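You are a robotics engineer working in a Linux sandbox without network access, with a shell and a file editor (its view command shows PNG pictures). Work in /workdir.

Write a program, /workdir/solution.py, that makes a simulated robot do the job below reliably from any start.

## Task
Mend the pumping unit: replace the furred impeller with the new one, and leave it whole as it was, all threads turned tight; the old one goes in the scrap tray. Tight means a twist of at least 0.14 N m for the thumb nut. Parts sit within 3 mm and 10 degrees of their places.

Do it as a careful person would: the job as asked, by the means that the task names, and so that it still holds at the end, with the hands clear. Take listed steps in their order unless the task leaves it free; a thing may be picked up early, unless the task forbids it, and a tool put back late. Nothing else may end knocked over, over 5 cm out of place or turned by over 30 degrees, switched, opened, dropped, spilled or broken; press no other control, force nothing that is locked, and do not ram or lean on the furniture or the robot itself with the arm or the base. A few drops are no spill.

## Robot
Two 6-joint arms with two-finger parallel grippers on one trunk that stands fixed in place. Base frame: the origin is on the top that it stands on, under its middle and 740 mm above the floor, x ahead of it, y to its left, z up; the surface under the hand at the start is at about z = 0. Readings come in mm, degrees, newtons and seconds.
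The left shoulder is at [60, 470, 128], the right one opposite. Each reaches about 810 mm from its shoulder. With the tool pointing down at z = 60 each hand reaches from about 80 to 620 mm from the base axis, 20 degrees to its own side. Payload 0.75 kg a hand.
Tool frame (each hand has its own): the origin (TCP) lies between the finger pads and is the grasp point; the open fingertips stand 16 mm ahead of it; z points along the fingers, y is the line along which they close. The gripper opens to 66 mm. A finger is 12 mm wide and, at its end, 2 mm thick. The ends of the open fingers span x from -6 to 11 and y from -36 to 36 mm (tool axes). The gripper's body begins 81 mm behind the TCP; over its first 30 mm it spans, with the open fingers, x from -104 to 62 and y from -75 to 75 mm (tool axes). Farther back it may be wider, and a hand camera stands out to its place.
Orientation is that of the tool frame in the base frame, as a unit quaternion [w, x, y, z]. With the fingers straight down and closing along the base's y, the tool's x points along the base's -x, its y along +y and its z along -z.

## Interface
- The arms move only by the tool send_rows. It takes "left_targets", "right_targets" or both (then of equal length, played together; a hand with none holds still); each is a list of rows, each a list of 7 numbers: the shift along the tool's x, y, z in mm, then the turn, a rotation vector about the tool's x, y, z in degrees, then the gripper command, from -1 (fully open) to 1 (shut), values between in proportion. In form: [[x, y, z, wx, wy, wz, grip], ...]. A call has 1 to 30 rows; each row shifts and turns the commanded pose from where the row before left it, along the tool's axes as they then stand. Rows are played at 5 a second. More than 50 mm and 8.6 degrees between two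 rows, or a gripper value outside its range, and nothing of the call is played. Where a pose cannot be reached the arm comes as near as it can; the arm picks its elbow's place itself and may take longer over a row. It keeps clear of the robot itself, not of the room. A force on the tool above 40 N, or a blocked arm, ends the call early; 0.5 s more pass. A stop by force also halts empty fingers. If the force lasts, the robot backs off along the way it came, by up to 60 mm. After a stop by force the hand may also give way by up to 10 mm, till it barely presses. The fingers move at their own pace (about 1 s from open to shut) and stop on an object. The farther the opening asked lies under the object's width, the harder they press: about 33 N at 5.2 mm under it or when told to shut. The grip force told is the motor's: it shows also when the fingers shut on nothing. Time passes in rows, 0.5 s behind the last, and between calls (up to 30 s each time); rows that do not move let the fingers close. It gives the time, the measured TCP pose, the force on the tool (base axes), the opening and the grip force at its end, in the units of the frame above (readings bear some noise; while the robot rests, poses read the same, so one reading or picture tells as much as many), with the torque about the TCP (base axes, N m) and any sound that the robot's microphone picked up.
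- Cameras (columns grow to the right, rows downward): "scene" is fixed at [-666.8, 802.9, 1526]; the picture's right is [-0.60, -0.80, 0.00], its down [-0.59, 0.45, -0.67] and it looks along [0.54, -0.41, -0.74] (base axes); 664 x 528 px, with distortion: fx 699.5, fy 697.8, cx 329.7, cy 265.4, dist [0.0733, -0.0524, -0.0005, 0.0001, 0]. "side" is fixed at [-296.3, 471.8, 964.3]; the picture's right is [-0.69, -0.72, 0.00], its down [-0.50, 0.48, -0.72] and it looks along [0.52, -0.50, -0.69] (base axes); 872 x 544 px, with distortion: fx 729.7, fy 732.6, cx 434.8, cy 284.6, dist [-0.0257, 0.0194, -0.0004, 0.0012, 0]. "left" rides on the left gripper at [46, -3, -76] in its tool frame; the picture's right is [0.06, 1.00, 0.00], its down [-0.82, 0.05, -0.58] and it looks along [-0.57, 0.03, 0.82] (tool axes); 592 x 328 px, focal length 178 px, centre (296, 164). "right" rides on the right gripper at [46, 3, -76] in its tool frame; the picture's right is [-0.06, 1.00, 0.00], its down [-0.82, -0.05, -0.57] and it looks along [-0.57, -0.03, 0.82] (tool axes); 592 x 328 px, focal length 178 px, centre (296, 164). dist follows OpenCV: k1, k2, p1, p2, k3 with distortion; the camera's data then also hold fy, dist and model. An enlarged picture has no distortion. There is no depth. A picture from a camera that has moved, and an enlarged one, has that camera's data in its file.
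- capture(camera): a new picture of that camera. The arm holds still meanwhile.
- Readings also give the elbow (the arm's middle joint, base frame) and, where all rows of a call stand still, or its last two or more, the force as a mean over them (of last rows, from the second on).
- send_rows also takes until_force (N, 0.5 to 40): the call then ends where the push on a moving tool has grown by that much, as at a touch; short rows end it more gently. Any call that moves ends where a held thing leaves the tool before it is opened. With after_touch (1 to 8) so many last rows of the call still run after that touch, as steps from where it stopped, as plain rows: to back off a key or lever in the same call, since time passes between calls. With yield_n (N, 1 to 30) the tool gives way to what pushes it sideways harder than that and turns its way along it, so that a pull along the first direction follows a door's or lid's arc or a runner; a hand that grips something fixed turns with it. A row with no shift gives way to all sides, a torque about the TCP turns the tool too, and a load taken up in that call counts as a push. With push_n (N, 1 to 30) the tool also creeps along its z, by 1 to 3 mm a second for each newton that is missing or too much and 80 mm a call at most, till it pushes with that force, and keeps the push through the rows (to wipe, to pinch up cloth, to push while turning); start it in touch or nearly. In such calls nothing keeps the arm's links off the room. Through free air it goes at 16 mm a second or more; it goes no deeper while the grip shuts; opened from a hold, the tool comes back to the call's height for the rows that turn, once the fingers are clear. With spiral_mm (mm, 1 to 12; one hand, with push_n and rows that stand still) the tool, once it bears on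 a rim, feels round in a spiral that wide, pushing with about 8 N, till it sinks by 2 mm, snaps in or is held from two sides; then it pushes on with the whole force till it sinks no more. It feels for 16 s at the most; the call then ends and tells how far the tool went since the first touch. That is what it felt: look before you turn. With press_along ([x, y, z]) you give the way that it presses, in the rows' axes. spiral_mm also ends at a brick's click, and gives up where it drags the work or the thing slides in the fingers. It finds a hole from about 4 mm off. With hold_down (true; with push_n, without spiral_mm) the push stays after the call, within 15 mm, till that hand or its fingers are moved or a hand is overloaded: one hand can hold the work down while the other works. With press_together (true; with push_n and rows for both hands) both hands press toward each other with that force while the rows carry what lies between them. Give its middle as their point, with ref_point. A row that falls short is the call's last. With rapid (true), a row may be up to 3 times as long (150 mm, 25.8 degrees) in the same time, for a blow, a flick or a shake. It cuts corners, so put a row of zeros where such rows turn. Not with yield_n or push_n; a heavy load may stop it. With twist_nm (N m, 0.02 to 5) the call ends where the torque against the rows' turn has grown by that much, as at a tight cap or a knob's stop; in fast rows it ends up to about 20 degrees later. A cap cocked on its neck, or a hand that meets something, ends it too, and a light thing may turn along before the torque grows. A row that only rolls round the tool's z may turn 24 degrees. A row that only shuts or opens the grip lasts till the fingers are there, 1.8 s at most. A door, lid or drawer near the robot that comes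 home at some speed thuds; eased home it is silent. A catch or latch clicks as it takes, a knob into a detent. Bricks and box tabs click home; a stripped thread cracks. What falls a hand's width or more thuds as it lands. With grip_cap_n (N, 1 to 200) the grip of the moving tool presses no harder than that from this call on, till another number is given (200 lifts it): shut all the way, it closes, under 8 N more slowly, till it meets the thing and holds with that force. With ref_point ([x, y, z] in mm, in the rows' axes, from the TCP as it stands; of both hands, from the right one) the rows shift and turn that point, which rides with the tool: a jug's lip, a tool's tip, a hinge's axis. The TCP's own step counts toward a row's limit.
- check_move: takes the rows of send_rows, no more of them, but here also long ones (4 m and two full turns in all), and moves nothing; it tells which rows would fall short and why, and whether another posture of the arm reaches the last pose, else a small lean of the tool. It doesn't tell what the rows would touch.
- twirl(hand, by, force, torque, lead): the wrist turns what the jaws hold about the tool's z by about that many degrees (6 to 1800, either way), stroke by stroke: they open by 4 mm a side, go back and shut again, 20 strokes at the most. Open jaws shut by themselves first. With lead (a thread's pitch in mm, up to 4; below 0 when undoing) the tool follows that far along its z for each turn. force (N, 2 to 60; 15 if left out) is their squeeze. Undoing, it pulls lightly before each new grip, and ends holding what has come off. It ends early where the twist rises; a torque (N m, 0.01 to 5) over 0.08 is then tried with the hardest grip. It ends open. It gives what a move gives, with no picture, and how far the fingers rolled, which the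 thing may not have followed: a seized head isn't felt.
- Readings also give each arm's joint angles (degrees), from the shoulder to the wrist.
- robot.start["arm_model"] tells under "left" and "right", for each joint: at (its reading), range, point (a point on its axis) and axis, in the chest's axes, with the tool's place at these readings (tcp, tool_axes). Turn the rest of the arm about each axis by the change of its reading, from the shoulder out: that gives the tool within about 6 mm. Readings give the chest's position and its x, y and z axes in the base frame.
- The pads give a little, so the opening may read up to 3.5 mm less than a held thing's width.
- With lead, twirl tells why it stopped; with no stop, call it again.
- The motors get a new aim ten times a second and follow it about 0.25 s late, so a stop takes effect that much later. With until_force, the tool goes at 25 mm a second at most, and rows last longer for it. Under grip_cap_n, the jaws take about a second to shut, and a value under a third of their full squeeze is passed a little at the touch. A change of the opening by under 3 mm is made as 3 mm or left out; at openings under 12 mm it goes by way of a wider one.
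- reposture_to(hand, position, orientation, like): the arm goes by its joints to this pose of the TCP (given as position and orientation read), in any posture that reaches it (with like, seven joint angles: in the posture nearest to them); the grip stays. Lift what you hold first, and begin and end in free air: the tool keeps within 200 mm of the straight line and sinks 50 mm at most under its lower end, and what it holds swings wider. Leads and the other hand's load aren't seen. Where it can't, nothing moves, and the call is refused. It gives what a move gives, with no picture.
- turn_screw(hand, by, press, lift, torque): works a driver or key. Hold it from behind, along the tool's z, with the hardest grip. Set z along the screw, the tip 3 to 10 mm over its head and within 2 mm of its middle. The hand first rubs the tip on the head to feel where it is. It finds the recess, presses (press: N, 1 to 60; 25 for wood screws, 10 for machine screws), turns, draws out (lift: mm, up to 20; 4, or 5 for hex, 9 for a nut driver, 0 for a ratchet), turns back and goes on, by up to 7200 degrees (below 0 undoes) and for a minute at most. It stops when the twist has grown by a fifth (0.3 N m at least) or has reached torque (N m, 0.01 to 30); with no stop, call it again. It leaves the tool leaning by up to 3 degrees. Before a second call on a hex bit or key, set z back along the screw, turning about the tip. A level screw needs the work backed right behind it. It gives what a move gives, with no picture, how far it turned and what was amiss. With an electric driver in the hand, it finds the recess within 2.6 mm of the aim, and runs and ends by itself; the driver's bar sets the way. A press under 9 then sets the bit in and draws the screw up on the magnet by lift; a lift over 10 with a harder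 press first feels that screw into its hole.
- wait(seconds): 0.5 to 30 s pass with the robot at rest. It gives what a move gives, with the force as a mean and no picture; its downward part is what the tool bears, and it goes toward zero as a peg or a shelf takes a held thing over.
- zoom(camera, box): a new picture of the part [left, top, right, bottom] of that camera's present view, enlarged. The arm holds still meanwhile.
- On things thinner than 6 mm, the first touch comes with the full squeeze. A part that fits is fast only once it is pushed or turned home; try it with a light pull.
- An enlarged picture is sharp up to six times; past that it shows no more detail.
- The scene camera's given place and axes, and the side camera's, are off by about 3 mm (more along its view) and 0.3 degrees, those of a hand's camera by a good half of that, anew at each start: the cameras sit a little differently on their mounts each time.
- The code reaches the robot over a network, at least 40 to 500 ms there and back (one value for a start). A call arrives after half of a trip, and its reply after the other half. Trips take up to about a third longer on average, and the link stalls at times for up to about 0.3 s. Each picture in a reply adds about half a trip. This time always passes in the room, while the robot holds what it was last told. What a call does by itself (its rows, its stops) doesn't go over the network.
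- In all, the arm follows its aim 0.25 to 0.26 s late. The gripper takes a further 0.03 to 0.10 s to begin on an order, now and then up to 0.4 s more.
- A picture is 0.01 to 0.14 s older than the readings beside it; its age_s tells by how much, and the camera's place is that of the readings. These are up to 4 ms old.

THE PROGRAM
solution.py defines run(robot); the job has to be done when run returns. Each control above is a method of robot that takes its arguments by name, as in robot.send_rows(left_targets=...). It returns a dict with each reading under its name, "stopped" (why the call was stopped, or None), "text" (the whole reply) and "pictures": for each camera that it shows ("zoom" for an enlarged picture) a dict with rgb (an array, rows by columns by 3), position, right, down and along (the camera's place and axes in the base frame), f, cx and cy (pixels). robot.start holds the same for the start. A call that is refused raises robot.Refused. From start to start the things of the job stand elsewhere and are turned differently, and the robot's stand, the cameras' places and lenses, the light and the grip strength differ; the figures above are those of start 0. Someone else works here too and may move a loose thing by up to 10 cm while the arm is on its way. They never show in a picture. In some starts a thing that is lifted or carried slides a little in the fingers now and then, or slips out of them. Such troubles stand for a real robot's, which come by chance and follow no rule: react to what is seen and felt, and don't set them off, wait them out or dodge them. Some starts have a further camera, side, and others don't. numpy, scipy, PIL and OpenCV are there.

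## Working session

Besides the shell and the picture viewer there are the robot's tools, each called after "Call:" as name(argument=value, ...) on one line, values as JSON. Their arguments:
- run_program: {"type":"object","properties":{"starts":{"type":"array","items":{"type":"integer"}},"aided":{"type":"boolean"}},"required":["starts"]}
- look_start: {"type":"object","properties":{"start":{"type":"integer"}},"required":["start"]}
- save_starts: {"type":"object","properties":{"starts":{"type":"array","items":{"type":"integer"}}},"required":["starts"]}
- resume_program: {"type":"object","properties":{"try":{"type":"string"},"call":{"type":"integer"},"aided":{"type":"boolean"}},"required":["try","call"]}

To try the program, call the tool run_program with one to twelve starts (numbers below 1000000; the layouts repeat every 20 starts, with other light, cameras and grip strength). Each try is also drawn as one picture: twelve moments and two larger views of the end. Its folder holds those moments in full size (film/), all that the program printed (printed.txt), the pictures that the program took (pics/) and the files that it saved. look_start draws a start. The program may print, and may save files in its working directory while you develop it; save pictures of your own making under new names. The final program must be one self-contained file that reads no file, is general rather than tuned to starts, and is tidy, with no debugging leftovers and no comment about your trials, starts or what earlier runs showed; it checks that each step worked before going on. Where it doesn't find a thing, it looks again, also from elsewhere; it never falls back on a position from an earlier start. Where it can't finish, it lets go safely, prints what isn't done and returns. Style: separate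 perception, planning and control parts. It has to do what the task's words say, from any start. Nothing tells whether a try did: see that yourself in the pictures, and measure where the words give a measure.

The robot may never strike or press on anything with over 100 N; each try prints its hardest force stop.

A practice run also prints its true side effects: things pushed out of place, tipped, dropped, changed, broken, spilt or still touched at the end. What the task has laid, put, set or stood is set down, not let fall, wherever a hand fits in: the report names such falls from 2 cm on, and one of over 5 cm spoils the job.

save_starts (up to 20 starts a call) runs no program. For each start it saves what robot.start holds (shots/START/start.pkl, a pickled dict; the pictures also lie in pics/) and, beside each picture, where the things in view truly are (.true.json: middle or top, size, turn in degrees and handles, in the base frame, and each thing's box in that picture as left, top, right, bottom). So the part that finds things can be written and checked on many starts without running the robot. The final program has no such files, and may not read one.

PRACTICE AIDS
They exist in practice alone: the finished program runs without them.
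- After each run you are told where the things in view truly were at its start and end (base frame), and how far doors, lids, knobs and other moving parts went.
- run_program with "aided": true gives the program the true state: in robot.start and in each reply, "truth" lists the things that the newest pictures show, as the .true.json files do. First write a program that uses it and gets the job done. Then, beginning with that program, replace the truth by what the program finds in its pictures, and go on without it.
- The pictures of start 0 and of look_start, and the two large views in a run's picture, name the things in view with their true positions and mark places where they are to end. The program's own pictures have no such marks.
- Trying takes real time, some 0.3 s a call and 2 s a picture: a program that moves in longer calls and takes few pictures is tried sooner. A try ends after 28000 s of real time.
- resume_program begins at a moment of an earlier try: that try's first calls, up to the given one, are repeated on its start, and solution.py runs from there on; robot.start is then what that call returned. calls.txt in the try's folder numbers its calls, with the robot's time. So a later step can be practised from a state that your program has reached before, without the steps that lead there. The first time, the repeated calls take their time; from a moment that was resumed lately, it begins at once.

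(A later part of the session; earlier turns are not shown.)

```bash
cd /workdir; wc -l src/*; cut -c1-170 runs/030_start0/log.txt | head -120
```

```text
  204 src/a_geometry.py
  278 src/b_edges.py
  162 src/c_models.py
  134 src/d_finding.py
  133 src/e_planning.py
  219 src/f_control.py
  416 src/g_job.py
 1546 total
   0    0.0  survey
   0    0.0   survey
   1    2.0    move r err [-0.2 -0.4  0.2  0.   0.1 -0. ] at <237.4 -345.4 387.0 y0.0 t0.6> F[-2.6 -0.7 -4.4] tw -0.03 o 65.9 q6 35 
   2    4.3    move r err [-1.9 -2.4  0.6  0.7 -0.3 -0. ] at <228.1 -472.6 330.6 y0.0 t0.8> F[5.4 0.6 6.7] tw -0.03 o 65.9 q6 -1 
   3    6.2    move l err [ 0.3 -0.   0.   0.  -0.  -0. ] at <300.5 470.5 326.3 y-0.1 t0.4> F[-0.4  0.1 -0.2] tw -0.01 o 65.9 q6 0 
   4    8.0    move l err [-5.5  0.1 -0.2  0.1 -0.6 -0.1] at <224.5 469.9 329.8 y-0.1 t0.6> F[ 5.2 -0.6  5.2] tw 0.03 o 65.9 q6 0 
   4    8.0    fixed_views
   6    8.0    locate_pump
   6    8.0     * find_pump -> <247.3 -5.2 4.4 y-0.3 t0.3> TRUE [250.0, 0.0] z134.0 y-90.0 t0
   6    8.0    calibrate left
   7   13.6     move l err [ 4.  -1.8 -3.3  0.8 -0.3  0.4] at <191.3 149.2 326.7 y-67.8 t0.8> F[-3.1  8.7 -8.6] tw -0.03 o 65.9 q6 0 
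   8   13.6     * find_pump -> <256.8 5.6 -4.2 y0.6 t0.4> TRUE [250.0, 0.0] z134.0 y-90.0 t0
   8   13.6     add_sighting left <256.8 5.6 -4.2 y0.6 t0.4>
   9   16.4     move l err [-2.3 -2.5 -0.6  0.7  0.1 -0.5] at <214.5 74.1 289.4 y-68.5 t0.7> F[-4.5 10.8 -6.6] tw -0.04 o 65.9 q6 -0 
  10   16.4     * find_pump -> <249.9 -6.5 1.5 y-0.3 t0.2> TRUE [250.0, 0.0] z134.0 y-90.0 t0
  10   16.4     add_sighting left <249.9 -6.5 1.5 y-0.3 t0.2>
  11   19.0     move l err [ 0.1 -0.5  0.6 -0.1  0.   0.2] at <239.3 20.5 255.6 y-67.7 t0.1> F[-6.3 13.8 -8. ] tw -0.02 o 65.9 q6 -1 
  12   19.0     * find_pump -> <250.4 -6.2 1.2 y-0.2 t0.2> TRUE [250.0, 0.0] z134.0 y-90.0 t0
  12   19.0     add_sighting left <250.4 -6.2 1.2 y-0.2 t0.2>
  12   19.0    calibrate right
  13   21.5     move l err [ 0.5  0.5 -0.4 -0.4 -0.1  0.1] at <239.8 21.2 304.6 y-67.7 t3.2> F[ -6.8  15.5 -11. ] tw -0.01 o 65.9 q6 -1 
  14   26.2     move l err [ 1.7  3.7 -2.1 -1.6  0.1 -0. ] at <231.7 473.5 327.9 y-0.0 t1.6> F[ 4.2 -0.6  1.3] tw -0.05 o 65.9 q6 4 
  15   30.6     move r err [-1.1  1.5 -2.9 -0.9 -0.3  0.2] at <184.8 -162.6 327.1 y67.8 t0.9> F[-2.8 -8.3 -8.4] tw 0.01 o 65.9 q6 0 
  16   30.6     * find_pump -> <264.5 10.6 -1.0 y-1.0 t2.4> TRUE [250.0, 0.0] z134.0 y-90.0 t0
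  16   30.6     add_sighting right <264.5 10.6 -1.0 y-1.0 t2.4>
  17   33.3     move r err [ 0.2  0.8 -2.5 -0.5 -0.2 -0.3] at <217.8 -89.8 287.5 y68.3 t0.5> F[-3.3 -9.8 -6.4] tw 0.03 o 65.9 q6 1 
  18   33.3     * find_pump -> <250.1 -7.7 1.4 y-0.5 t0.1> TRUE [250.0, 0.0] z134.0 y-90.0 t0
  18   33.3     add_sighting right <250.1 -7.7 1.4 y-0.5 t0.1>
  19   35.9     move r err [ 1.4  1.1  0.9 -0.3 -0.2 -0.1] at <241.0 -33.7 255.9 y68.5 t0.3> F[ -5.  -14.6  -8.6] tw -0.04 o 65.9 q6 1 
  20   35.9     * find_pump -> <250.1 -7.9 0.5 y-0.4 t0.3> TRUE [250.0, 0.0] z134.0 y-90.0 t0
  20   35.9     add_sighting right <250.1 -7.9 0.5 y-0.4 t0.3>
  20   35.9   find scrap tray
  20   35.9    look_for right scrap tray [ 289. -316.    0.]
  21   40.2     move r err [ 1.4 -3.2 -2.6  1.   0.5  0.3] at <290.4 -319.2 302.4 y36.3 t1.1> F[6.2 5.5 5. ] tw -0.02 o 65.9 q6 -1 
  23   40.2     * measure_on_table scrap tray <289.0 -316.0 0.0 y-0.0 t0.0> -> <282.0 -318.4 4.1 y-79.5 t0.1> 0.99/106 TRUE [282.0, -312.0] z0.0 y-79.0 t0
  23   40.2   find new impeller
  23   40.2    look_for right new impeller [ 331.5 -182.     0. ]
  24   44.1     move r err [ 1.3  3.  -1.4 -0.2  0.1 -0.2] at <332.8 -179.0 303.6 y48.0 t0.2> F[-6.6 -8.6 -8. ] tw 0.03 o 65.9 q6 1 
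  26   44.1     * measure_on_table new impeller <331.5 -182.0 0.0 y-0.0 t0.0> -> <332.2 -183.4 2.2 y-2.7 t0.2> 0.79/101 TRUE [332.0, -177.0] z0.0 y-7.0 t0
  26   44.1  remove strainer
  26   44.1   take_off strainer
  26   44.1    hover right strainer <251.6 -4.1 207.5 y68.6 t0.0>
  27   45.9     set_opening r 46 at <333.0 -178.7 303.8 y48.1 t0.2> F[-2.6 -2.9 -1.7] tw 0.02 o 45.9 q6 1 
  28   48.6     move r err [-1.8  1.  -0.3 -0.4 -0.2  0.2] at <249.8 -3.1 240.4 y68.8 t0.4> F[ -6.2 -17.   -8.8] tw 0.00 o 45.9 q6 1 
  28   48.6    grip right strainer <251.6 -4.1 207.5 y68.6 t0.0>
  29   51.1     move r err [-1.9  2.1 -4.4 -0.4 -0.1  0.3] at <249.7 -2.0 206.1 y68.9 t0.4> F[ 7.  19.1  6.9] tw -0.03 o 45.9 q6 1 
  33   57.9     centre r err [ 1.3  0.6 -1.1  0.2 -0.1 -0.4] at <252.9 -3.4 206.4 y68.2 t0.2> F[ 6.4 16.3  6.2] tw 0.04 o 45.9 q6 1 
  35   60.5     shut r 25 at <251.7 -4.1 206.4 y68.5 t0.2> F[ 5.  12.1  2.1] tw 0.00 o 32.6 q6 1 
  36   63.0    !! heard: pop
  36   63.0    move r err [-0.1 -1.3 -1.7 -0.8  0.3 -0. ] at <251.6 -5.5 212.7 y68.4 t0.8> F[ -6.1 -16.5  -7.6] tw -0.02 o 32.6 q6 1 
  37   66.5    move r err [-0.1  0.4  0.2 -0.5  0.1  0.1] at <251.6 -3.7 259.6 y68.6 t1.7> F[ -5.2 -15.2  -8.4] tw 0.00 o 32.6 q6 1 
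  37   66.5   park right .
  37   66.5    set_down right <165.0 -175.0 0.0 y0.0 t0.0>
  38   68.6     move r err [-0.3  0.5 -2.  -0.5  0.2  0. ] at <251.2 -3.2 285.4 y68.6 t7.1> F[ 4.8 13.4  5.3] tw -0.00 o 32.6 q6 1 
  39   71.2     move r err [ 0.3 -2.3  2.7  1.  -0.3  0.2] at <166.4 -174.6 290.1 y69.0 t1.0> F[3.2 8.7 4.5] tw 0.03 o 32.6 q6 4 
  40   73.9     move r err [-1.5 -0.3 -0.4  0.1 -0.2 -0.3] at <164.6 -172.6 107.0 y68.5 t0.3> F[0.9 1.  3.8] tw -0.02 o 32.6 q6 5 
  40   73.9     measure_hold right
  41   73.9      * measure_held strainer <163.7 -175.3 34.6 y-0.3 t0.2> -> <164.3 -174.4 35.2 y-0.3 t0.7> 0.98/50 TRUE [163.0, -169.0] z33.0 y-90.0 t1
  42   76.6     move r err [-1.2 -1.  -0.1  0.  -0.2 -0. ] at <164.4 -173.5 75.8 y68.8 t0.6> F[0.  1.1 3.8] tw -0.04 o 32.6 q6 5 
  43   78.9     move r err [-0.  -0.2  4.3  0.  -0.2  0.1] at <165.7 -172.7 73.2 y68.9 t0.6> F[-3.4 -7.8 11.8] tw -0.01 o 32.6 q6 4 
  43   78.9     let_go right
  44   81.0      relax r  at <165.4 -173.4 73.5 y69.1 t0.7> F[-0.1 -0.7 -2.9] tw -0.02 o 32.6 q6 4 
  45   82.0      set_opening r 46 at <165.4 -173.3 73.7 y69.1 t0.7> F[ 0.3 -0.1 -2.8] tw -0.01 o 45.9 q6 4 
  46   84.5      move r err [-0.3 -1.4 -2.3 -0.4  0.2  0.7] at <165.1 -174.6 104.6 y69.8 t1.2> F[ 0.4 -0.3 -6.2] tw 0.05 o 45.9 q6 3 
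  46   84.5  remove inlet cover
  46   84.5   take_off inlet cover
  46   84.5    hover right inlet cover <251.6 -4.1 182.0 y68.6 t0.0>
  47   85.5     set_opening r 54.30 at <164.6 -174.7 105.1 y69.7 t1.2> F[ 0.2 -0.8 -6.2] tw 0.02 o 54.8 q6 3 
  48   87.8     move r err [ 0.1  1.7  4.3  0.2  0.2 -0.1] at <164.7 -173.1 235.3 y69.6 t1.2> F[-0.6  0.2 -5.4] tw -0.03 o 54.8 q6 3 
  49   90.4     move r err [ 2.7  0.  -4.6 -0.  -0.  -0.2] at <254.2 -4.1 226.4 y68.4 t0.1> F[ -6.3 -15.9  -7.7] tw 0.00 o 54.8 q6 1 
  50   92.3     move r err [ 1.2 -0.1 -3.9 -0.6  0.2 -0.2] at <252.8 -4.2 212.6 y68.4 t0.6> F[ 7.5 19.2  6.6] tw 0.02 o 54.8 q6 1 
  50   92.3    grip right inlet cover <251.6 -4.1 182.0 y68.6 t0.0>
  51   94.8     move r err [ 0.3 -0.1  0.7  0.1 -0.1 -0.2] at <251.8 -4.1 185.7 y68.5 t0.1> F[ 7.2 17.5  4.8] tw -0.02 o 54.8 q6 1 
  51   94.8     centre r err [ 0.3 -0.1  3.7  0.1 -0.1 -0.2] at <251.8 -4.1 185.7 y68.5 t0.1> F[ 7.2 17.5  4.8] tw -0.02 o 54.8 q6 1 
  52   96.6     move r err [ 0.1  0.2  1.5  0.1  0.1 -0.1] at <251.6 -3.9 183.5 y68.6 t0.1> F[ 5.8 14.6  4. ] tw 0.02 o 54.8 q6 1 
  52   96.6     centre r err [ 0.1  0.2  1.5  0.1  0.1 -0.1] at <251.6 -3.9 183.5 y68.6 t0.1> F[ 5.8 14.6  4. ] tw 0.02 o 54.8 q6 1 
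  53   98.5     move r err [-0.   0.1  1.3  0.2 -0.   0.1] at <251.5 -4.0 183.3 y68.7 t0.2> F[ 6.1 15.8  4.4] tw -0.03 o 54.8 q6 1 
  53   98.5     centre r err [-0.   0.1  1.3  0.2 -0.   0.1] at <251.5 -4.0 183.3 y68.7 t0.2> F[ 6.1 15.8  4.4] tw -0.03 o 54.8 q6 1 
  54  100.3     move r err [-1.5  0.6 -1.5  0.1  0.1  0.1] at <250.0 -3.5 180.5 y68.7 t0.1> F[2.7 6.2 0.4] tw 0.00 o 54.8 q6 1 
  56  103.6     centre r err [-0.3 -0.2 -1.   0.1 -0.  -0.1] at <251.2 -4.3 181.0 y68.5 t0.1> F[ 1.5  5.4 -0.1] tw -0.00 o 54.8 q6 1 
  58  106.5     shut r 25 at <251.7 -4.5 181.0 y68.5 t0.1> F[2.3 7.5 0.2] tw -0.02 o 40.3 q6 1 
  59  108.9    move r err [-0.1  0.1 -8.  -0.9  0.4  0.2] at <251.6 -4.4 181.0 y68.7 t0.9> F[ -7.2 -16.5 -15.6] tw 0.04 o 40.3 q6 1 
  65  118.8    !! heard: pop
  65  118.8    strain r err [ 1.2  0.9  4.1  1.1 -0.5 -0.3] at <252.9 -3.6 187.6 y68.2 t1.3> F[-0.1  0.1 -5. ] tw 0.00 o 40.3 q6 1 True
  66  120.9    move r err [ 0.4 -1.6 -0.3 -0.1 -0.1  0. ] at <252.1 -6.1 197.7 y68.5 t0.2> F[ -5.4 -15.7  -6.8] tw -0.02 o 40.3 q6 1 
  66  120.9   park right .
  66  120.9    set_down right <120.0 -70.0 0.0 y-90.0 t0.0>
  67  122.9     move r err [ 0.1 -0.2 -0.8  0.2 -0.   0.2] at <252.2 -6.2 241.3 y68.7 t0.3> F[ -6.8 -16.4  -8.8] tw -0.03 o 40.3 q6 1 
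  68  127.0     move r err [-0.1 -0.2  5.1  0.4 -0.3 -0. ] at <122.3 -71.4 247.2 y-21.1 t0.4> F[ 2.2 12.   4.8] tw 0.03 o 40.3 q6 104 
  69  129.7     move r err [ 0.9  3.1  1.9  0.2 -0.1  0.2] at <123.3 -68.1 64.0 y-20.9 t0.2> F[0.  1.9 3.3] tw -0.04 o 40.3 q6 104 
  69  129.7     measure_hold right
  70  129.7      * measure_held inlet cover <121.0 -66.8 36.9 y-89.8 t0.2> -> <121.7 -67.6 37.7 y-89.8 t0.7> 0.93/85 TRUE [119.0, -60.0] z36.0 y-180.0 t1
  71  132.4     move r err [ 0.1 -1.2 -1.  -0.  -0.1 -0.2] at <121.4 -71.5 29.3 y-21.3 t0.9> F[0.5 1.5 3.1] tw -0.01 o 40.3 q6 105 
  72  134.7     move r err [ 0.2 -1.2  3.3 -0.  -0.1  0. ] at <121.5 -71.5 26.6 y-21.1 t0.9> F[ 1.1 -0.7 10.7] tw -0.00 o 40.3 q6 105 
  72  134.7     let_go right
  73  136.7      relax r  at <121.3 -71.5 26.6 y-21.1 t0.9> F[ 0.   4.2 -0.9] tw 0.04 o 40.3 q6 105 
  74  137.8      set_opening r 54.30 at <121.4 -71.5 26.7 y-21.1 t0.7> F[-0.2  1.6 -1.8] tw 0.02 o 54.4 q6 105 
  75  140.2      move r err [-0.7 -2.4 -3.2 -0.3 -0.1  0. ] at <120.7 -73.8 58.0 y-21.1 t0.9> F[-0.1 -0.6 -5.9] tw 0.05 o 54.4 q6 105 
  75  140.2  remove thumb nut
  75  140.2   take_off thumb nut
  75  140.2    hover right thumb nut <250.5 -6.9 180.9 y68.6 t0.0>
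  76  141.7     set_opening r 33.70 at <120.4 -73.5 59.7 y-21.1 t0.7> F[-0.2 -0.2 -5.1] tw 0.01 o 33.7 q6 105 
  77  144.2     move r err [-1.3 -2.7  1.1  0.1  0.1  0.3] at <119.1 -76.3 232.1 y-20.8 t0.5> F[-0.5 -0.8 -5. ] tw -0.02 o 33.7 q6 104 
  78  148.2     move r err [-2.5  2.8  1.7  0.4  0.5  0.2] at <248.0 -4.1 232.7 y68.8 t0.7> F[ -6.5 -16.7  -8.6] tw -0.01 o 33.7 q6 1 
  79  150.2     move r err [ 1.   0.5 -4.6 -0.5  0.3 -0.1] at <251.4 -6.3 208.1 y68.5 t0.6> F[ 6.9 18.4  6.2] tw -0.01 o 33.7 q6 1 
  79  150.2    sight_open_pump
  80  150.2     * measure . <250.5 -6.9 0.0 y-0.3 t0.0> -> <250.9 -7.2 0.6 y-0.4 t0.3> 0.86/155 TRUE [163.0, -170.0] z0.0 y-89.0 t0
  80  150.2     add_sighting right <250.9 -7.2 0.6 y-0.4 t0.3>
  80  150.2    unscrew
  80  150.2     regrip_nut 162.40 160.00
  81  153.0      roll r 159.14 at <252.2 -7.8 205.9 y-90.0 t0.6> F[ 6.8 18.7  5.8] tw 0.02 o 33.7 q6 159 False
  81  153.0      grip right thumb nut <250.5 -6.9 180.9 y-90.0 t0.0> 200
  82  155.2       move r err [ 1.8 -0.9  0.4 -0.2  0.1 -0.3] at <252.2 -7.8 184.3 y-90.3 t0.2> F[ 6.3 17.2  4.4] tw 0.01 o 33.7 q6 160 
  86  161.8       centre r err [-0.3  0.9  4.6  0.4 -0.1 -0.3] at <250.2 -6.0 185.5 y-90.3 t0.4> F[ 5.  12.2  2.6] tw 0.00 o 33.7 q6 160 
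  87  163.8       move r err [-0.1  0.5  2.2  0.4 -0.1 -0. ] at <250.3 -6.4 183.1 y-90.0 t0.4> F[ 4.  10.6  3.3] tw -0.02 o 33.7 q6 159 
  87  163.8       centre r err [-0.1  0.5  2.2  0.4 -0.1 -0. ] at <250.3 -6.4 183.1 y-90.0 t0.4> F[ 4.  10.6  3.3] tw -0.02 o 33.7 q6 159 
  88  165.7       move r err [ 0.2 -1.3  1.2 -0.3  0.  -0.2] at <250.6 -8.2 182.1 y-90.2 t0.3> F[ -5.6 -14.7  -5.4] tw 0.01 o 33.7 q6 160 
  92  172.3       centre r err [-2.2 -0.4  1.2 -0.6  0.1  0.1] at <248.2 -7.3 182.1 y-89.8 t0.6> F[-3.8 -9.8 -3.4] tw -0.04 o 33.7 q6 160 
  93  174.2       move r err [-1.   1.  -2.5 -0.2  0.   0.1] at <249.5 -5.9 178.4 y-89.9 t0.2> F[3.2 9.3 2.9] tw -0.02 o 33.7 q6 159 
  96  179.1       centre r err [ 0.6 -0.1 -7.2 -0.1  0.1 -0.1] at <251.0 -7.0 173.7 y-90.1 t0.1> F[ 0.8  2.6 -1.7] tw -0.04 o 33.7 q6 159 
```

View /workdir/runs/030_start0/film.png

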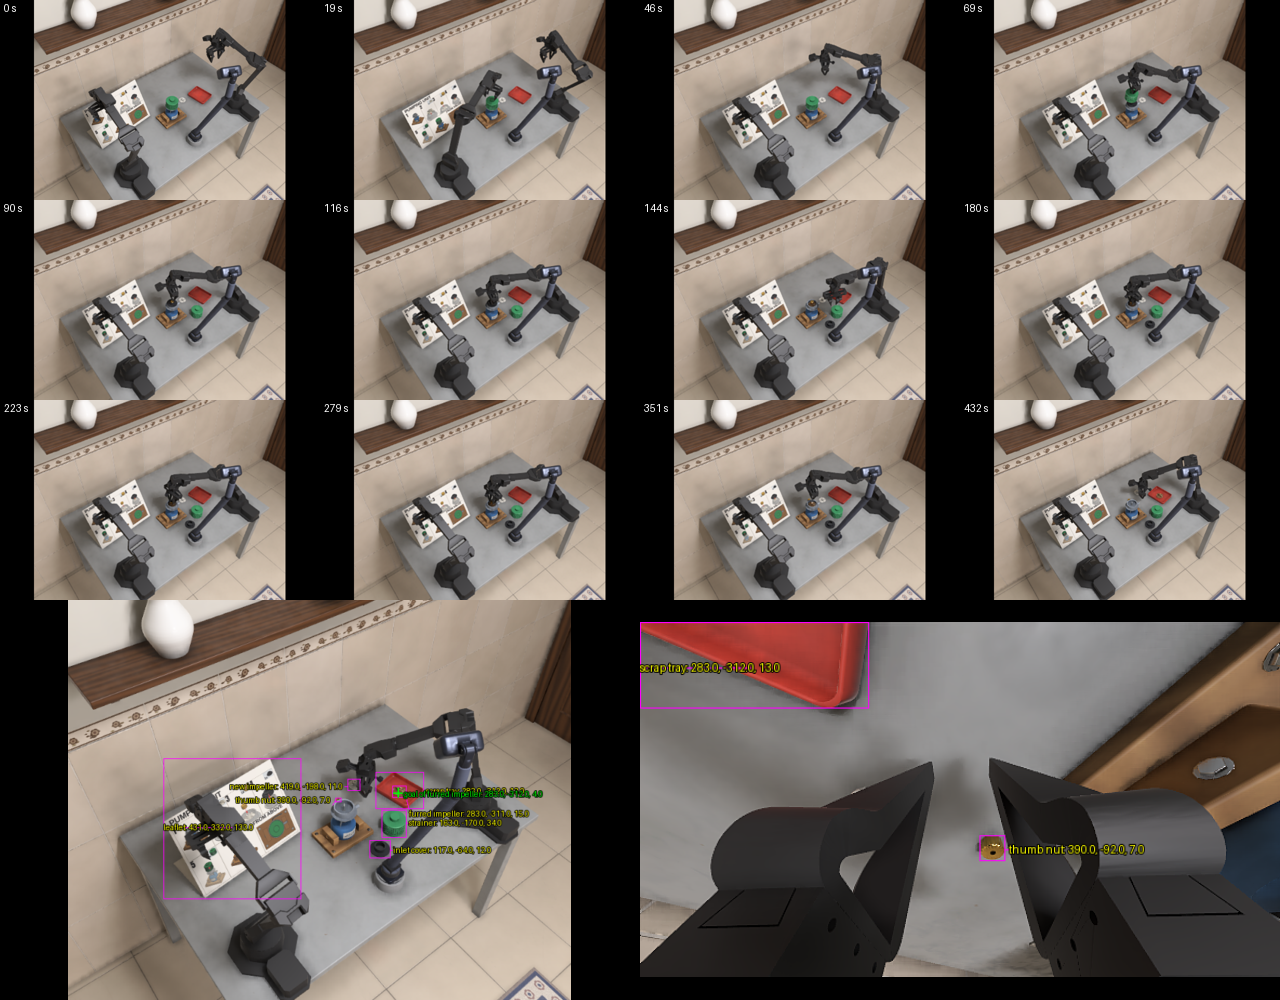

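```bash
cd /workdir; cut -c1-170 runs/030_start0/log.txt | sed -n '121,275p'
```

```text
  98  181.5       shut r 200 at <249.9 -6.5 174.1 y-89.9 t0.3> F[1.1 4.8 0. ] tw 0.02 o 20.0 q6 159 
  99  184.2     roll r -30 at <249.2 -6.3 174.3 y-60.0 t0.3> F[ -6.6 -13.2  -9.8] tw -0.03 o 20.0 q6 129 False
 100  187.8     roll r -289.47 at <251.4 -6.6 174.9 y-131.1 t0.1> F[ 2.1  5.5 -0.2] tw -0.04 o 20.0 q6 -160 False
 100  187.8     regrip_nut 163.11 160.00
 101  189.8      relax r  at <251.4 -6.7 174.9 y-130.9 t0.0> F[-3.6 -7.  -1.4] tw -0.02 o 20.0 q6 -160 
 102  190.9      set_opening r 33.70 at <251.4 -7.0 175.1 y-131.0 t0.2> F[-3.3 -7.4 -4.8] tw 0.03 o 34.0 q6 -160 
 103  194.7      roll r 319.62 at <252.6 -5.4 177.9 y-90.5 t0.5> F[0.8 1.5 1.9] tw -0.00 o 34.0 q6 160 False
 103  194.7      grip right thumb nut <250.5 -6.9 181.6 y-90.5 t0.0> 200
 104  196.6       move r err [ 1.2 -1.3  0.  -0.2  0.1 -0.1] at <251.6 -8.2 184.6 y-90.6 t0.3> F[ -4.7 -13.8  -5.4] tw 0.02 o 34.0 q6 160 
 108  203.1       centre r err [-0.8  0.1  3.2 -0.6  0.1  0.2] at <249.7 -6.8 184.8 y-90.3 t0.6> F[-0.8 -2.5 -0. ] tw -0.03 o 34.0 q6 160 
 109  204.9       move r err [-0.   1.6  0.3  0.1 -0.2 -0.3] at <250.5 -5.3 181.9 y-90.8 t0.2> F[ 6.3 17.1  4.7] tw 0.02 o 34.0 q6 160 
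 111  208.3       centre r err [ 0.6 -0.   0.4  0.3 -0.  -0.1] at <251.0 -6.9 182.0 y-90.7 t0.3> F[3.5 8.3 0.5] tw -0.01 o 34.0 q6 160 
 113  210.5       shut r 200 at <250.2 -6.7 182.2 y-90.7 t0.4> F[ 2.8  8.3 -0.2] tw -0.00 o 20.4 q6 160 
 114  214.4     roll r -320.05 at <250.7 -6.9 182.9 y-131.4 t0.4> F[ 1.1  2.8 -6.2] tw -0.03 o 20.0 q6 -159 False
 114  214.4     regrip_nut 163.82 160.00
 115  216.4      relax r  at <250.8 -6.9 182.9 y-131.4 t0.4> F[-2.7 -9.  -6.3] tw -0.03 o 20.0 q6 -159 
 116  217.5      set_opening r 33.70 at <250.6 -7.8 184.5 y-131.4 t0.3> F[ -3.8 -10.7  -7.3] tw 0.01 o 34.0 q6 -159 
 117  221.3      roll r 319.27 at <250.9 -7.0 184.3 y-90.7 t0.5> F[2.  4.4 1.3] tw 0.02 o 34.0 q6 160 False
 117  221.3      grip right thumb nut <250.5 -6.9 182.3 y-90.7 t0.0> 200
 118  223.2       move r err [ 0.1 -0.2  1.9  0.4 -0.3  0. ] at <250.5 -7.1 187.3 y-90.6 t0.5> F[ -5.2 -14.7  -5.9] tw 0.00 o 34.0 q6 160 
 118  223.2       centre r err [ 0.1 -0.2  4.9  0.4 -0.3  0. ] at <250.5 -7.1 187.3 y-90.6 t0.5> F[ -5.2 -14.7  -5.9] tw 0.00 o 34.0 q6 160 
 119  225.2       move r err [-0.4  0.3  1.   0.1  0.1 -0.3] at <250.0 -6.6 183.3 y-91.0 t0.1> F[1.  2.3 4. ] tw 0.01 o 34.0 q6 160 
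 119  225.2       centre r err [-0.4  0.3  1.   0.1  0.1 -0.3] at <250.0 -6.6 183.3 y-91.0 t0.1> F[1.  2.3 4. ] tw 0.01 o 34.0 q6 160 
 120  227.1       move r err [-0.2  0.4 -0.4 -0.2 -0.  -0.3] at <250.2 -6.5 181.9 y-91.0 t0.2> F[-1.3 -2.1  1.4] tw -0.02 o 34.0 q6 160 
 120  227.1       centre r err [-0.2  0.4 -0.4 -0.2 -0.  -0.3] at <250.2 -6.5 181.9 y-91.0 t0.2> F[-1.3 -2.1  1.4] tw -0.02 o 34.0 q6 160 
 122  229.3       shut r 200 at <250.3 -6.5 181.4 y-91.0 t0.2> F[-3.3 -6.8  0.5] tw -0.04 o 20.4 q6 160 
 123  233.2     roll r -320.46 at <251.1 -6.5 182.1 y-130.5 t0.3> F[-2.2 -4.1  2.3] tw -0.05 o 20.4 q6 -160 False
 123  233.2     regrip_nut 164.53 160.00
 124  235.2      relax r  at <251.1 -6.4 182.1 y-130.5 t0.3> F[-1.9 -4.3 -2.2] tw 0.02 o 20.4 q6 -160 
 125  236.2      set_opening r 33.70 at <251.2 -6.4 182.2 y-130.5 t0.3> F[-1.6 -3.6 -1.6] tw 0.00 o 34.0 q6 -160 
 126  240.0      roll r 320.07 at <251.1 -6.1 182.7 y-89.8 t0.2> F[-1.4 -2.7 -1.9] tw -0.01 o 34.0 q6 159 False
 126  240.0      grip right thumb nut <250.5 -6.9 183.0 y-89.8 t0.0> 200
 127  241.9       move r err [ 0.2 -0.2 -2.6 -0.2  0.1 -0.3] at <250.6 -7.1 183.4 y-90.1 t0.3> F[ 2.   6.2 -1.3] tw -0.05 o 34.0 q6 160 
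 127  241.9       centre r err [ 0.2 -0.2  0.4 -0.2  0.1 -0.3] at <250.6 -7.1 183.4 y-90.1 t0.3> F[ 2.   6.2 -1.3] tw -0.05 o 34.0 q6 160 
 129  244.2       shut r 200 at <249.8 -6.9 184.4 y-90.1 t0.4> F[ 0.6  1.5 -3.3] tw 0.02 o 20.7 q6 160 
 130  248.1     roll r -319.63 at <250.4 -7.3 184.9 y-131.1 t0.2> F[ 3.7 10.7  0.4] tw -0.05 o 20.7 q6 -159 False
 130  248.1     regrip_nut 165.24 160.00
 131  250.1      relax r  at <250.5 -7.3 184.9 y-131.2 t0.3> F[-1.1 -1.1  0.1] tw 0.03 o 20.7 q6 -159 
 132  251.2      set_opening r 33.70 at <250.5 -7.3 185.0 y-131.2 t0.3> F[-0.7 -1.  -1.9] tw -0.01 o 33.7 q6 -159 
 133  255.0      roll r 319.32 at <251.2 -8.3 186.0 y-90.6 t0.5> F[-2.7 -7.2 -3.7] tw 0.02 o 33.7 q6 160 False
 133  255.0      grip right thumb nut <250.5 -6.9 183.7 y-90.6 t0.0> 200
 134  256.8       move r err [ 1.1  1.  -0.8  0.2 -0.1 -0.3] at <251.6 -5.9 186.0 y-90.9 t0.3> F[3.8 9.4 3. ] tw -0.05 o 33.7 q6 160 
 135  258.5       centre r err [ 0.6 -0.   2.4 -0.  -0.  -0.3] at <251.0 -6.9 186.1 y-90.9 t0.0> F[3.2 7.5 1.4] tw 0.02 o 33.7 q6 160 
 136  260.4       move r err [-0.9  0.4  1.2 -0.   0.2 -0. ] at <249.5 -6.5 184.9 y-90.6 t0.2> F[ 5.3 13.6  4.2] tw -0.05 o 33.7 q6 160 
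 139  265.3       centre r err [ 0.4 -0.1 -0.9  0.1  0.1 -0. ] at <250.8 -7.0 182.8 y-90.6 t0.1> F[-0.1  1.  -2.2] tw -0.00 o 33.7 q6 160 
 141  267.8       shut r 200 at <250.1 -6.6 183.0 y-90.6 t0.4> F[-3.2 -5.  -3.9] tw -0.04 o 20.7 q6 160 
 142  271.6     roll r -320.02 at <250.7 -7.2 183.7 y-131.3 t0.1> F[-1.1  0.2 -1.5] tw -0.05 o 20.7 q6 -159 False
 142  271.6     regrip_nut 165.95 160.00
 143  273.6      relax r  at <250.8 -7.2 183.7 y-131.3 t0.3> F[1.5 5.9 2.2] tw -0.02 o 20.7 q6 -159 
 144  274.7      set_opening r 33.70 at <250.8 -7.3 183.7 y-131.4 t0.2> F[1.1 4.1 1.2] tw 0.00 o 33.7 q6 -159 
 145  278.5      roll r 319.30 at <250.9 -7.7 183.2 y-90.6 t0.2> F[-2.7 -6.2 -3.7] tw 0.04 o 33.7 q6 160 False
 145  278.5      grip right thumb nut <250.5 -6.9 184.5 y-90.6 t0.0> 200
 146  280.4       move r err [ 0.3  0.1 -0.1 -0.  -0.  -0.5] at <250.7 -6.8 187.4 y-91.1 t0.0> F[ -3.8 -11.3  -4.3] tw 0.04 o 33.7 q6 161 
 146  280.4       centre r err [ 0.3  0.1  2.9 -0.  -0.  -0.5] at <250.7 -6.8 187.4 y-91.1 t0.0> F[ -3.8 -11.3  -4.3] tw 0.04 o 33.7 q6 161 
 147  282.2       move r err [ 0.1  0.2  0.4 -0.  -0.   0. ] at <250.5 -6.7 184.9 y-90.6 t0.0> F[1.8 5.8 3.5] tw -0.01 o 33.7 q6 160 
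 147  282.2       centre r err [ 0.1  0.2  0.4 -0.  -0.   0. ] at <250.5 -6.7 184.9 y-90.6 t0.0> F[1.8 5.8 3.5] tw -0.01 o 33.7 q6 160 
 149  284.5       shut r 200 at <250.2 -6.2 183.8 y-90.6 t0.2> F[ 3.7 11.2  9.9] tw -0.00 o 20.7 q6 160 
 150  288.4     roll r -320.12 at <251.0 -6.5 184.8 y-130.6 t0.2> F[-3.  -9.  -8.7] tw -0.06 o 20.7 q6 -160 False
 151  290.6     move r err [ 0.   0.1 -5.  -0.6  0.2  0.2] at <251.1 -6.4 184.7 y-130.4 t0.5> F[ -4.6 -13.1 -10.6] tw 0.04 o 20.7 q6 -160 
 151  290.6     regrip_nut 166.66 160.00
 152  292.6      relax r  at <251.1 -6.4 184.7 y-130.4 t0.5> F[2.2 6.6 5.2] tw -0.00 o 20.7 q6 -160 
 153  293.7      set_opening r 33.70 at <251.1 -6.4 184.7 y-130.4 t0.5> F[1.  3.4 1.6] tw 0.00 o 33.7 q6 -160 
 154  297.5      roll r 320.21 at <251.6 -5.7 184.6 y-90.3 t0.2> F[2.2 6.5 2.6] tw 0.01 o 33.7 q6 160 False
 154  297.5      grip right thumb nut <250.5 -6.9 185.2 y-90.3 t0.0> 200
 155  299.4       move r err [-0.1 -1.  -1.8 -0.8  0.2  0. ] at <250.3 -7.9 186.3 y-90.3 t0.8> F[-0.5 -0.6 -5. ] tw -0.03 o 33.7 q6 160 
 157  302.7       centre r err [ 0.1 -0.1  4.4 -0.1  0.1  0. ] at <250.6 -7.0 189.5 y-90.3 t0.1> F[-0.3 -1.1 -4.2] tw -0.03 o 33.7 q6 160 
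 158  304.8       move r err [ 0.2  0.6  2.1  0.3 -0.2 -0. ] at <250.6 -6.3 187.3 y-90.3 t0.4> F[ 6.9 17.   4.8] tw 0.04 o 33.7 q6 160 
 158  304.8       centre r err [ 0.2  0.6  2.1  0.3 -0.2 -0. ] at <250.6 -6.3 187.3 y-90.3 t0.4> F[ 6.9 17.   4.8] tw 0.04 o 33.7 q6 160 
 159  306.6       move r err [-0.2  0.1  2.1  0.2 -0.1 -0. ] at <250.2 -6.8 187.3 y-90.3 t0.3> F[3.4 9.3 2. ] tw 0.03 o 33.7 q6 160 
 159  306.6       centre r err [-0.2  0.1  2.1  0.2 -0.1 -0. ] at <250.2 -6.8 187.3 y-90.3 t0.3> F[3.4 9.3 2. ] tw 0.03 o 33.7 q6 160 
 160  308.5       move r err [-0.7 -1.1  0.9  0.1  0.2 -0. ] at <249.7 -8.0 186.0 y-90.3 t0.3> F[2.  6.6 4.4] tw 0.02 o 33.7 q6 160 
 161  310.1       centre r err [ 0.1 -0.1 -2.3  0.3  0.2 -0. ] at <250.5 -7.0 182.8 y-90.3 t0.4> F[2.1 6.7 3.6] tw -0.03 o 33.7 q6 160 
 163  312.4       shut r 200 at <250.1 -7.1 182.7 y-90.3 t0.3> F[-2.7 -4.3  0. ] tw -0.03 o 20.7 q6 160 
 164  316.2     roll r -319.70 at <250.3 -7.4 183.1 y-131.1 t0.3> F[ 3.6 12.   8.6] tw -0.00 o 20.4 q6 -160 False
 165  318.4     move r err [ 0.6 -0.3  2.2 -0.  -0.3  0. ] at <250.9 -7.7 190.3 y-131.1 t0.1> F[ -6.  -15.1  -6.4] tw 0.00 o 20.4 q6 -160 
 166  320.9    move r err [ 0.  -1.  -1.5 -0.5  0.2  0. ] at <251.0 -8.7 196.8 y-131.1 t0.3> F[ -5.7 -14.7  -6.9] tw -0.02 o 20.4 q6 -160 
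 167  322.7    move r err [-0.1 -0.5 -0.8 -0.4  0.2  0.1] at <250.9 -8.2 203.8 y-131.0 t0.3> F[ -5.9 -16.1  -7.2] tw -0.01 o 20.4 q6 -160 
 167  322.7   park right .
 167  322.7    set_down right <390.0 -100.0 0.0 y150.0 t0.0>
 168  324.8     move r err [-0.8 -1.1 -0.8  0.1  0.   0.1] at <250.1 -9.3 230.2 y-130.9 t0.2> F[ -5.8 -14.4  -7.2] tw -0.03 o 20.4 q6 -160 
 169  331.3     move r err [-0.6  1.4  1.   0.1  0.2 -0.1] at <389.8 -98.6 232.0 y59.9 t0.3> F[ -9.3 -10.6  -6.6] tw 0.08 o 20.4 q6 -9 
 170  334.2     move r err [ 1.4 -0.3  3.9  0.5  0.  -0.3] at <391.8 -100.3 55.0 y59.7 t0.1> F[1.4 2.4 3.1] tw -0.03 o 20.4 q6 -10 
 170  334.2     measure_hold right
 171  334.2      * measure_held thumb nut <391.4 -100.2 38.9 y149.7 t0.5> -> <393.0 -98.4 39.8 y149.7 t1.1> 0.68/25 TRUE [391.0, -91.0] z39.0 y175.0 t0
 172  337.2     move r err [ 1.3 -0.2 -0.4  0.  -0.1  0.1] at <389.8 -102.3 18.7 y60.1 t1.4> F[2.8 2.1 8.8] tw -0.04 o 20.4 q6 -10 
 173  339.5     move r err [ 1.3 -0.2  6.7  0.1 -0.2  0. ] at <389.8 -102.3 18.8 y60.1 t1.5> F[ 4.   2.2 13.6] tw 0.06 o 20.4 q6 -10 
 173  339.5     let_go right
 174  341.5      relax r  at <390.3 -101.3 21.0 y60.1 t1.7> F[-0.5 -0.2 -5.8] tw 0.02 o 20.0 q6 -10 
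 175  342.5      set_opening r 33.70 at <390.5 -100.9 23.1 y60.1 t2.0> F[ 1.7  2.2 -4.5] tw -0.00 o 34.0 q6 -10 
 176  344.8      move r err [ 1.   0.9 11.2  0.9 -1.   0.2] at <391.5 -100.0 66.1 y60.2 t3.4> F[-0.5 -0.1 -5.3] tw 0.03 o 34.0 q6 -10 
 176  344.8  scrap
 176  344.8   take_off furred impeller
 176  344.8    hover right furred impeller <251.6 -4.1 171.3 y68.8 t0.0>
 177  346.1     set_opening r 30.30 at <391.4 -100.5 67.4 y60.2 t3.3> F[-0.8 -0.8 -5.4] tw 0.02 o 30.0 q6 -10 
 178  348.7     move r err [ 0.9  0.2 -2.7 -0.1  0.2  0.2] at <392.3 -100.3 228.3 y60.4 t3.1> F[ -9.7 -11.9  -6.9] tw 0.04 o 30.0 q6 -10 
 179  351.2     move r err [-1.1  1.5 -0.6 -0.4 -0.3 -0.2] at <250.4 -2.5 230.4 y68.6 t0.5> F[ -6.4 -17.1  -8.2] tw 0.03 o 30.0 q6 1 
 180  353.0     move r err [-0.   0.7 -2.1 -0.1 -0.2 -0.1] at <251.5 -3.3 198.0 y68.7 t0.3> F[ 6.2 18.4  5.8] tw -0.07 o 30.0 q6 1 
 180  353.0    sight_open_pump
 181  353.0     * measure . <250.5 -6.9 0.0 y-0.3 t0.0> -> <250.2 -7.7 0.3 y-0.5 t0.3> 0.86/144 TRUE [163.0, -170.0] z0.0 y-89.0 t0
 181  353.0     add_sighting right <250.2 -7.7 0.3 y-0.5 t0.3>
 181  353.0    measure_shaft
 182  353.0    hover right furred impeller <252.6 -4.7 171.3 y44.7 t0.0>
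 183  354.5     set_opening r 30.30 at <251.6 -3.2 197.8 y68.7 t0.3> F[ 6.2 17.8  5.3] tw -0.00 o 30.0 q6 1 
 184  356.3     move r err [-0.1  0.2 -1.1 -0.4  0.3  0.2] at <251.5 -2.9 229.9 y68.9 t0.2> F[ -7.1 -17.1  -8.4] tw -0.02 o 30.0 q6 1 
 185  358.6     move r err [-0.1  0.1  1.   0.2 -0.1  0.2] at <252.5 -4.6 232.0 y44.8 t0.2> F[ 5.7 15.3  5. ] tw -0.02 o 30.0 q6 25 
 186  360.4     move r err [ 0.1 -0.9  0.   0.2  0.1 -0.1] at <252.7 -5.6 200.1 y44.5 t0.2> F[ 6.5 18.2  5.6] tw 0.04 o 30.0 q6 25 
 186  360.4    grip right furred impeller <252.6 -4.7 171.3 y44.7 t0.0>
 187  362.9     move r err [ 0.6 -0.4 -1.  -0.  -0.  -0. ] at <253.2 -5.1 173.3 y44.6 t0.0> F[ 6.6 17.1  4.2] tw 0.01 o 30.0 q6 25 
 191  369.5     centre r err [-0.3  0.2  2.4  0.4 -0.2  0.1] at <252.3 -4.5 173.7 y44.7 t0.5> F[ 6.3 17.3  4.1] tw -0.03 o 30.0 q6 25 
 192  371.3     move r err [-0.6 -1.4  3.2 -0.  -0.   0.1] at <252.0 -6.1 174.5 y44.7 t0.0> F[ -4.  -10.8  -4.7] tw -0.00 o 30.0 q6 25 
 193  373.0     centre r err [ 0.1  0.   4.8  0.4 -0.2 -0. ] at <252.7 -4.7 176.1 y44.6 t0.5> F[ -5.1 -14.3  -4.6] tw 0.01 o 30.0 q6 25 
 194  375.1     move r err [-0.1  1.2 -0.1  0.2 -0.  -0.1] at <252.5 -3.5 171.2 y44.6 t0.2> F[-1.8 -5.7 -0.5] tw 0.00 o 30.0 q6 25 
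 196  378.3     centre r err [-0.4 -0.2 -1.9 -0.2  0.2  0.1] at <252.2 -4.9 169.4 y44.7 t0.3> F[-2.  -4.  -0.5] tw -0.04 o 30.0 q6 25 
 198  380.6     shut r 200 at <252.5 -5.4 169.4 y44.7 t0.4> F[-1.9 -4.3  0.7] tw 0.02 o 17.0 q6 25 
 199  383.1    move r err [ 0.   0.1 -8.  -0.7  0.2 -0.1] at <252.5 -5.3 169.4 y44.6 t1.2> F[ -5.3 -13.5 -11.1] tw -0.04 o 17.0 q6 25 
 209  399.7    strain r err [-0.1  0.2  0.3  0.6 -0.2 -0. ] at <252.4 -5.2 186.6 y44.7 t0.2> F[-3.4 -8.1 -9.4] tw -0.01 o 17.0 q6 25 True
 210  402.4    move r err [ 0.2 -0.1 -5.2 -0.2  0.   0. ] at <252.7 -5.6 203.2 y44.8 t0.6> F[ -6.3 -16.3  -7. ] tw 0.02 o 17.0 q6 25 
 210  402.4   find scrap tray right
 210  402.4    look_for right scrap tray [ 282.  -318.4    0. ]
 211  404.4     move r err [ 0.8  1.6  0.6  0.  -0.1 -0. ] at <253.5 -3.9 242.9 y44.7 t0.5> F[ -6.  -16.4  -8.4] tw 0.01 o 17.0 q6 25 
 212  407.9     move r err [-0.9 -0.8  5.2  1.7 -0.4  0. ] at <281.1 -319.2 310.2 y37.2 t1.7> F[4.2 4.2 3.1] tw -0.02 o 17.0 q6 0 
 214  407.9     * measure_on_table scrap tray <272.0 -316.0 0.0 y-79.5 t0.0> -> <284.1 -318.3 4.2 y-79.4 t0.1> 0.69/75 TRUE [282.0, -312.0] z0.0 y-79.0 t0
 214  407.9   set_down right <284.1 -318.3 4.0 y-0.0 t0.0>
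 215  411.6    move r err [-1.  -2.6 -2.6 -0.1  0.6 -0.2] at <285.1 -319.4 63.7 y44.9 t0.9> F[1.2 0.6 3.9] tw -0.04 o 17.0 q6 -8 
 215  411.6    measure_hold right
 216  411.6     * measure_held furred impeller <282.8 -320.9 36.4 y-0.2 t0.6> -> <285.0 -319.8 36.5 y-0.2 t0.6> 0.19/11 TRUE [281.0, -314.0] z33.0 y-89.0 t1
 217  414.3    move r err [-0.6 -2.4  1.  -0.2 -0.1  0.2] at <285.6 -319.2 36.3 y45.2 t0.6> F[1.4 0.6 3.9] tw -0.01 o 17.0 q6 -7 
 218  417.0    move r err [ 0.4 -0.8  5.4  0.  -0.3  0.2] at <286.5 -317.6 33.7 y45.2 t0.4> F[-5.5 -5.2 20. ] tw -0.05 o 17.0 q6 -7 
 218  417.0    let_go right
 219  419.1     relax r  at <286.8 -317.6 34.0 y45.2 t0.6> F[-0.  -0.9 -2.7] tw -0.01 o 17.0 q6 -7 
 220  420.1     set_opening r 30.30 at <287.2 -317.2 34.1 y45.3 t0.5> F[ 1.2  0.3 -1.8] tw -0.06 o 30.0 q6 -7 
 221  422.4     move r err [-0.3 -0.  -1.6 -0.4  0.4  0.2] at <286.9 -317.2 61.3 y45.5 t0.8> F[-0.5 -0.1 -6.5] tw 0.02 o 30.0 q6 -7 
 221  422.4  refit new impeller
 221  422.4   fetch new impeller
 221  422.4    find new impeller
 221  422.4     look_for right new impeller [ 332.2 -183.4    0. ]
 222  424.9      move r err [ 0.6  1.4  1.   0.3 -0.3  0.1] at <287.6 -315.8 232.0 y45.6 t0.6> F[ 0.7 -0.4 -5.3] tw 0.02 o 30.0 q6 -8 
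 223  427.4      move r err [ 0.2 -3.8 -2.8 -0.2 -0.2  0.1] at <332.4 -187.2 302.2 y48.4 t0.3> F[-6.7 -8.2 -7.9] tw 0.02 o 30.0 q6 0 
 225  427.4      * measure_on_table new impeller <331.5 -182.0 0.0 y-2.7 t0.0> -> <333.2 -183.5 1.6 y-6.5 t0.4> 0.80/102 TRUE [332.0, -177.0] z0.0 y-7.0 t0
 225  427.4    pick_up right new impeller
 225  427.4     hover right new impeller <335.6 -181.6 29.3 y38.5 t0.0>
 226  428.8      set_opening r 30.30 at <332.4 -187.0 302.5 y48.4 t0.2> F[-6.2 -8.2 -7.6] tw 0.00 o 30.0 q6 0 
 227  431.9      move r err [-4.5  1.2 -0.5 -0.1  0.  -0.1] at <331.0 -180.5 57.6 y38.4 t0.1> F[0.9 0.2 2.8] tw -0.00 o 30.0 q6 11 
 228  431.9     * measure_part new impeller <333.2 -183.5 0.0 y-6.5 t0.0> -> <333.2 -183.5 0.0 y-6.5 t0.0> 0.00/0 TRUE [419.0, -198.0] z0.0 y-7.0 t0
 228  431.9     pick_up raised Trouble("the new impeller isn't where it was")
 228  431.9    fetch raised Trouble("the new impeller isn't where it was")
 228  431.9   refit raised Trouble("the new impeller isn't where it was")
 228  431.9  Traceback (most recent call last):
  File "solution.py", line 1618, in run
    try: _run(Spy(robot))
         ~~~~^^^^^^^^^^^^
  File "solution.py", line 1544, in run
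    step()
    ~~~~^^
  File "solution.py", line 1580, in wrapper
```

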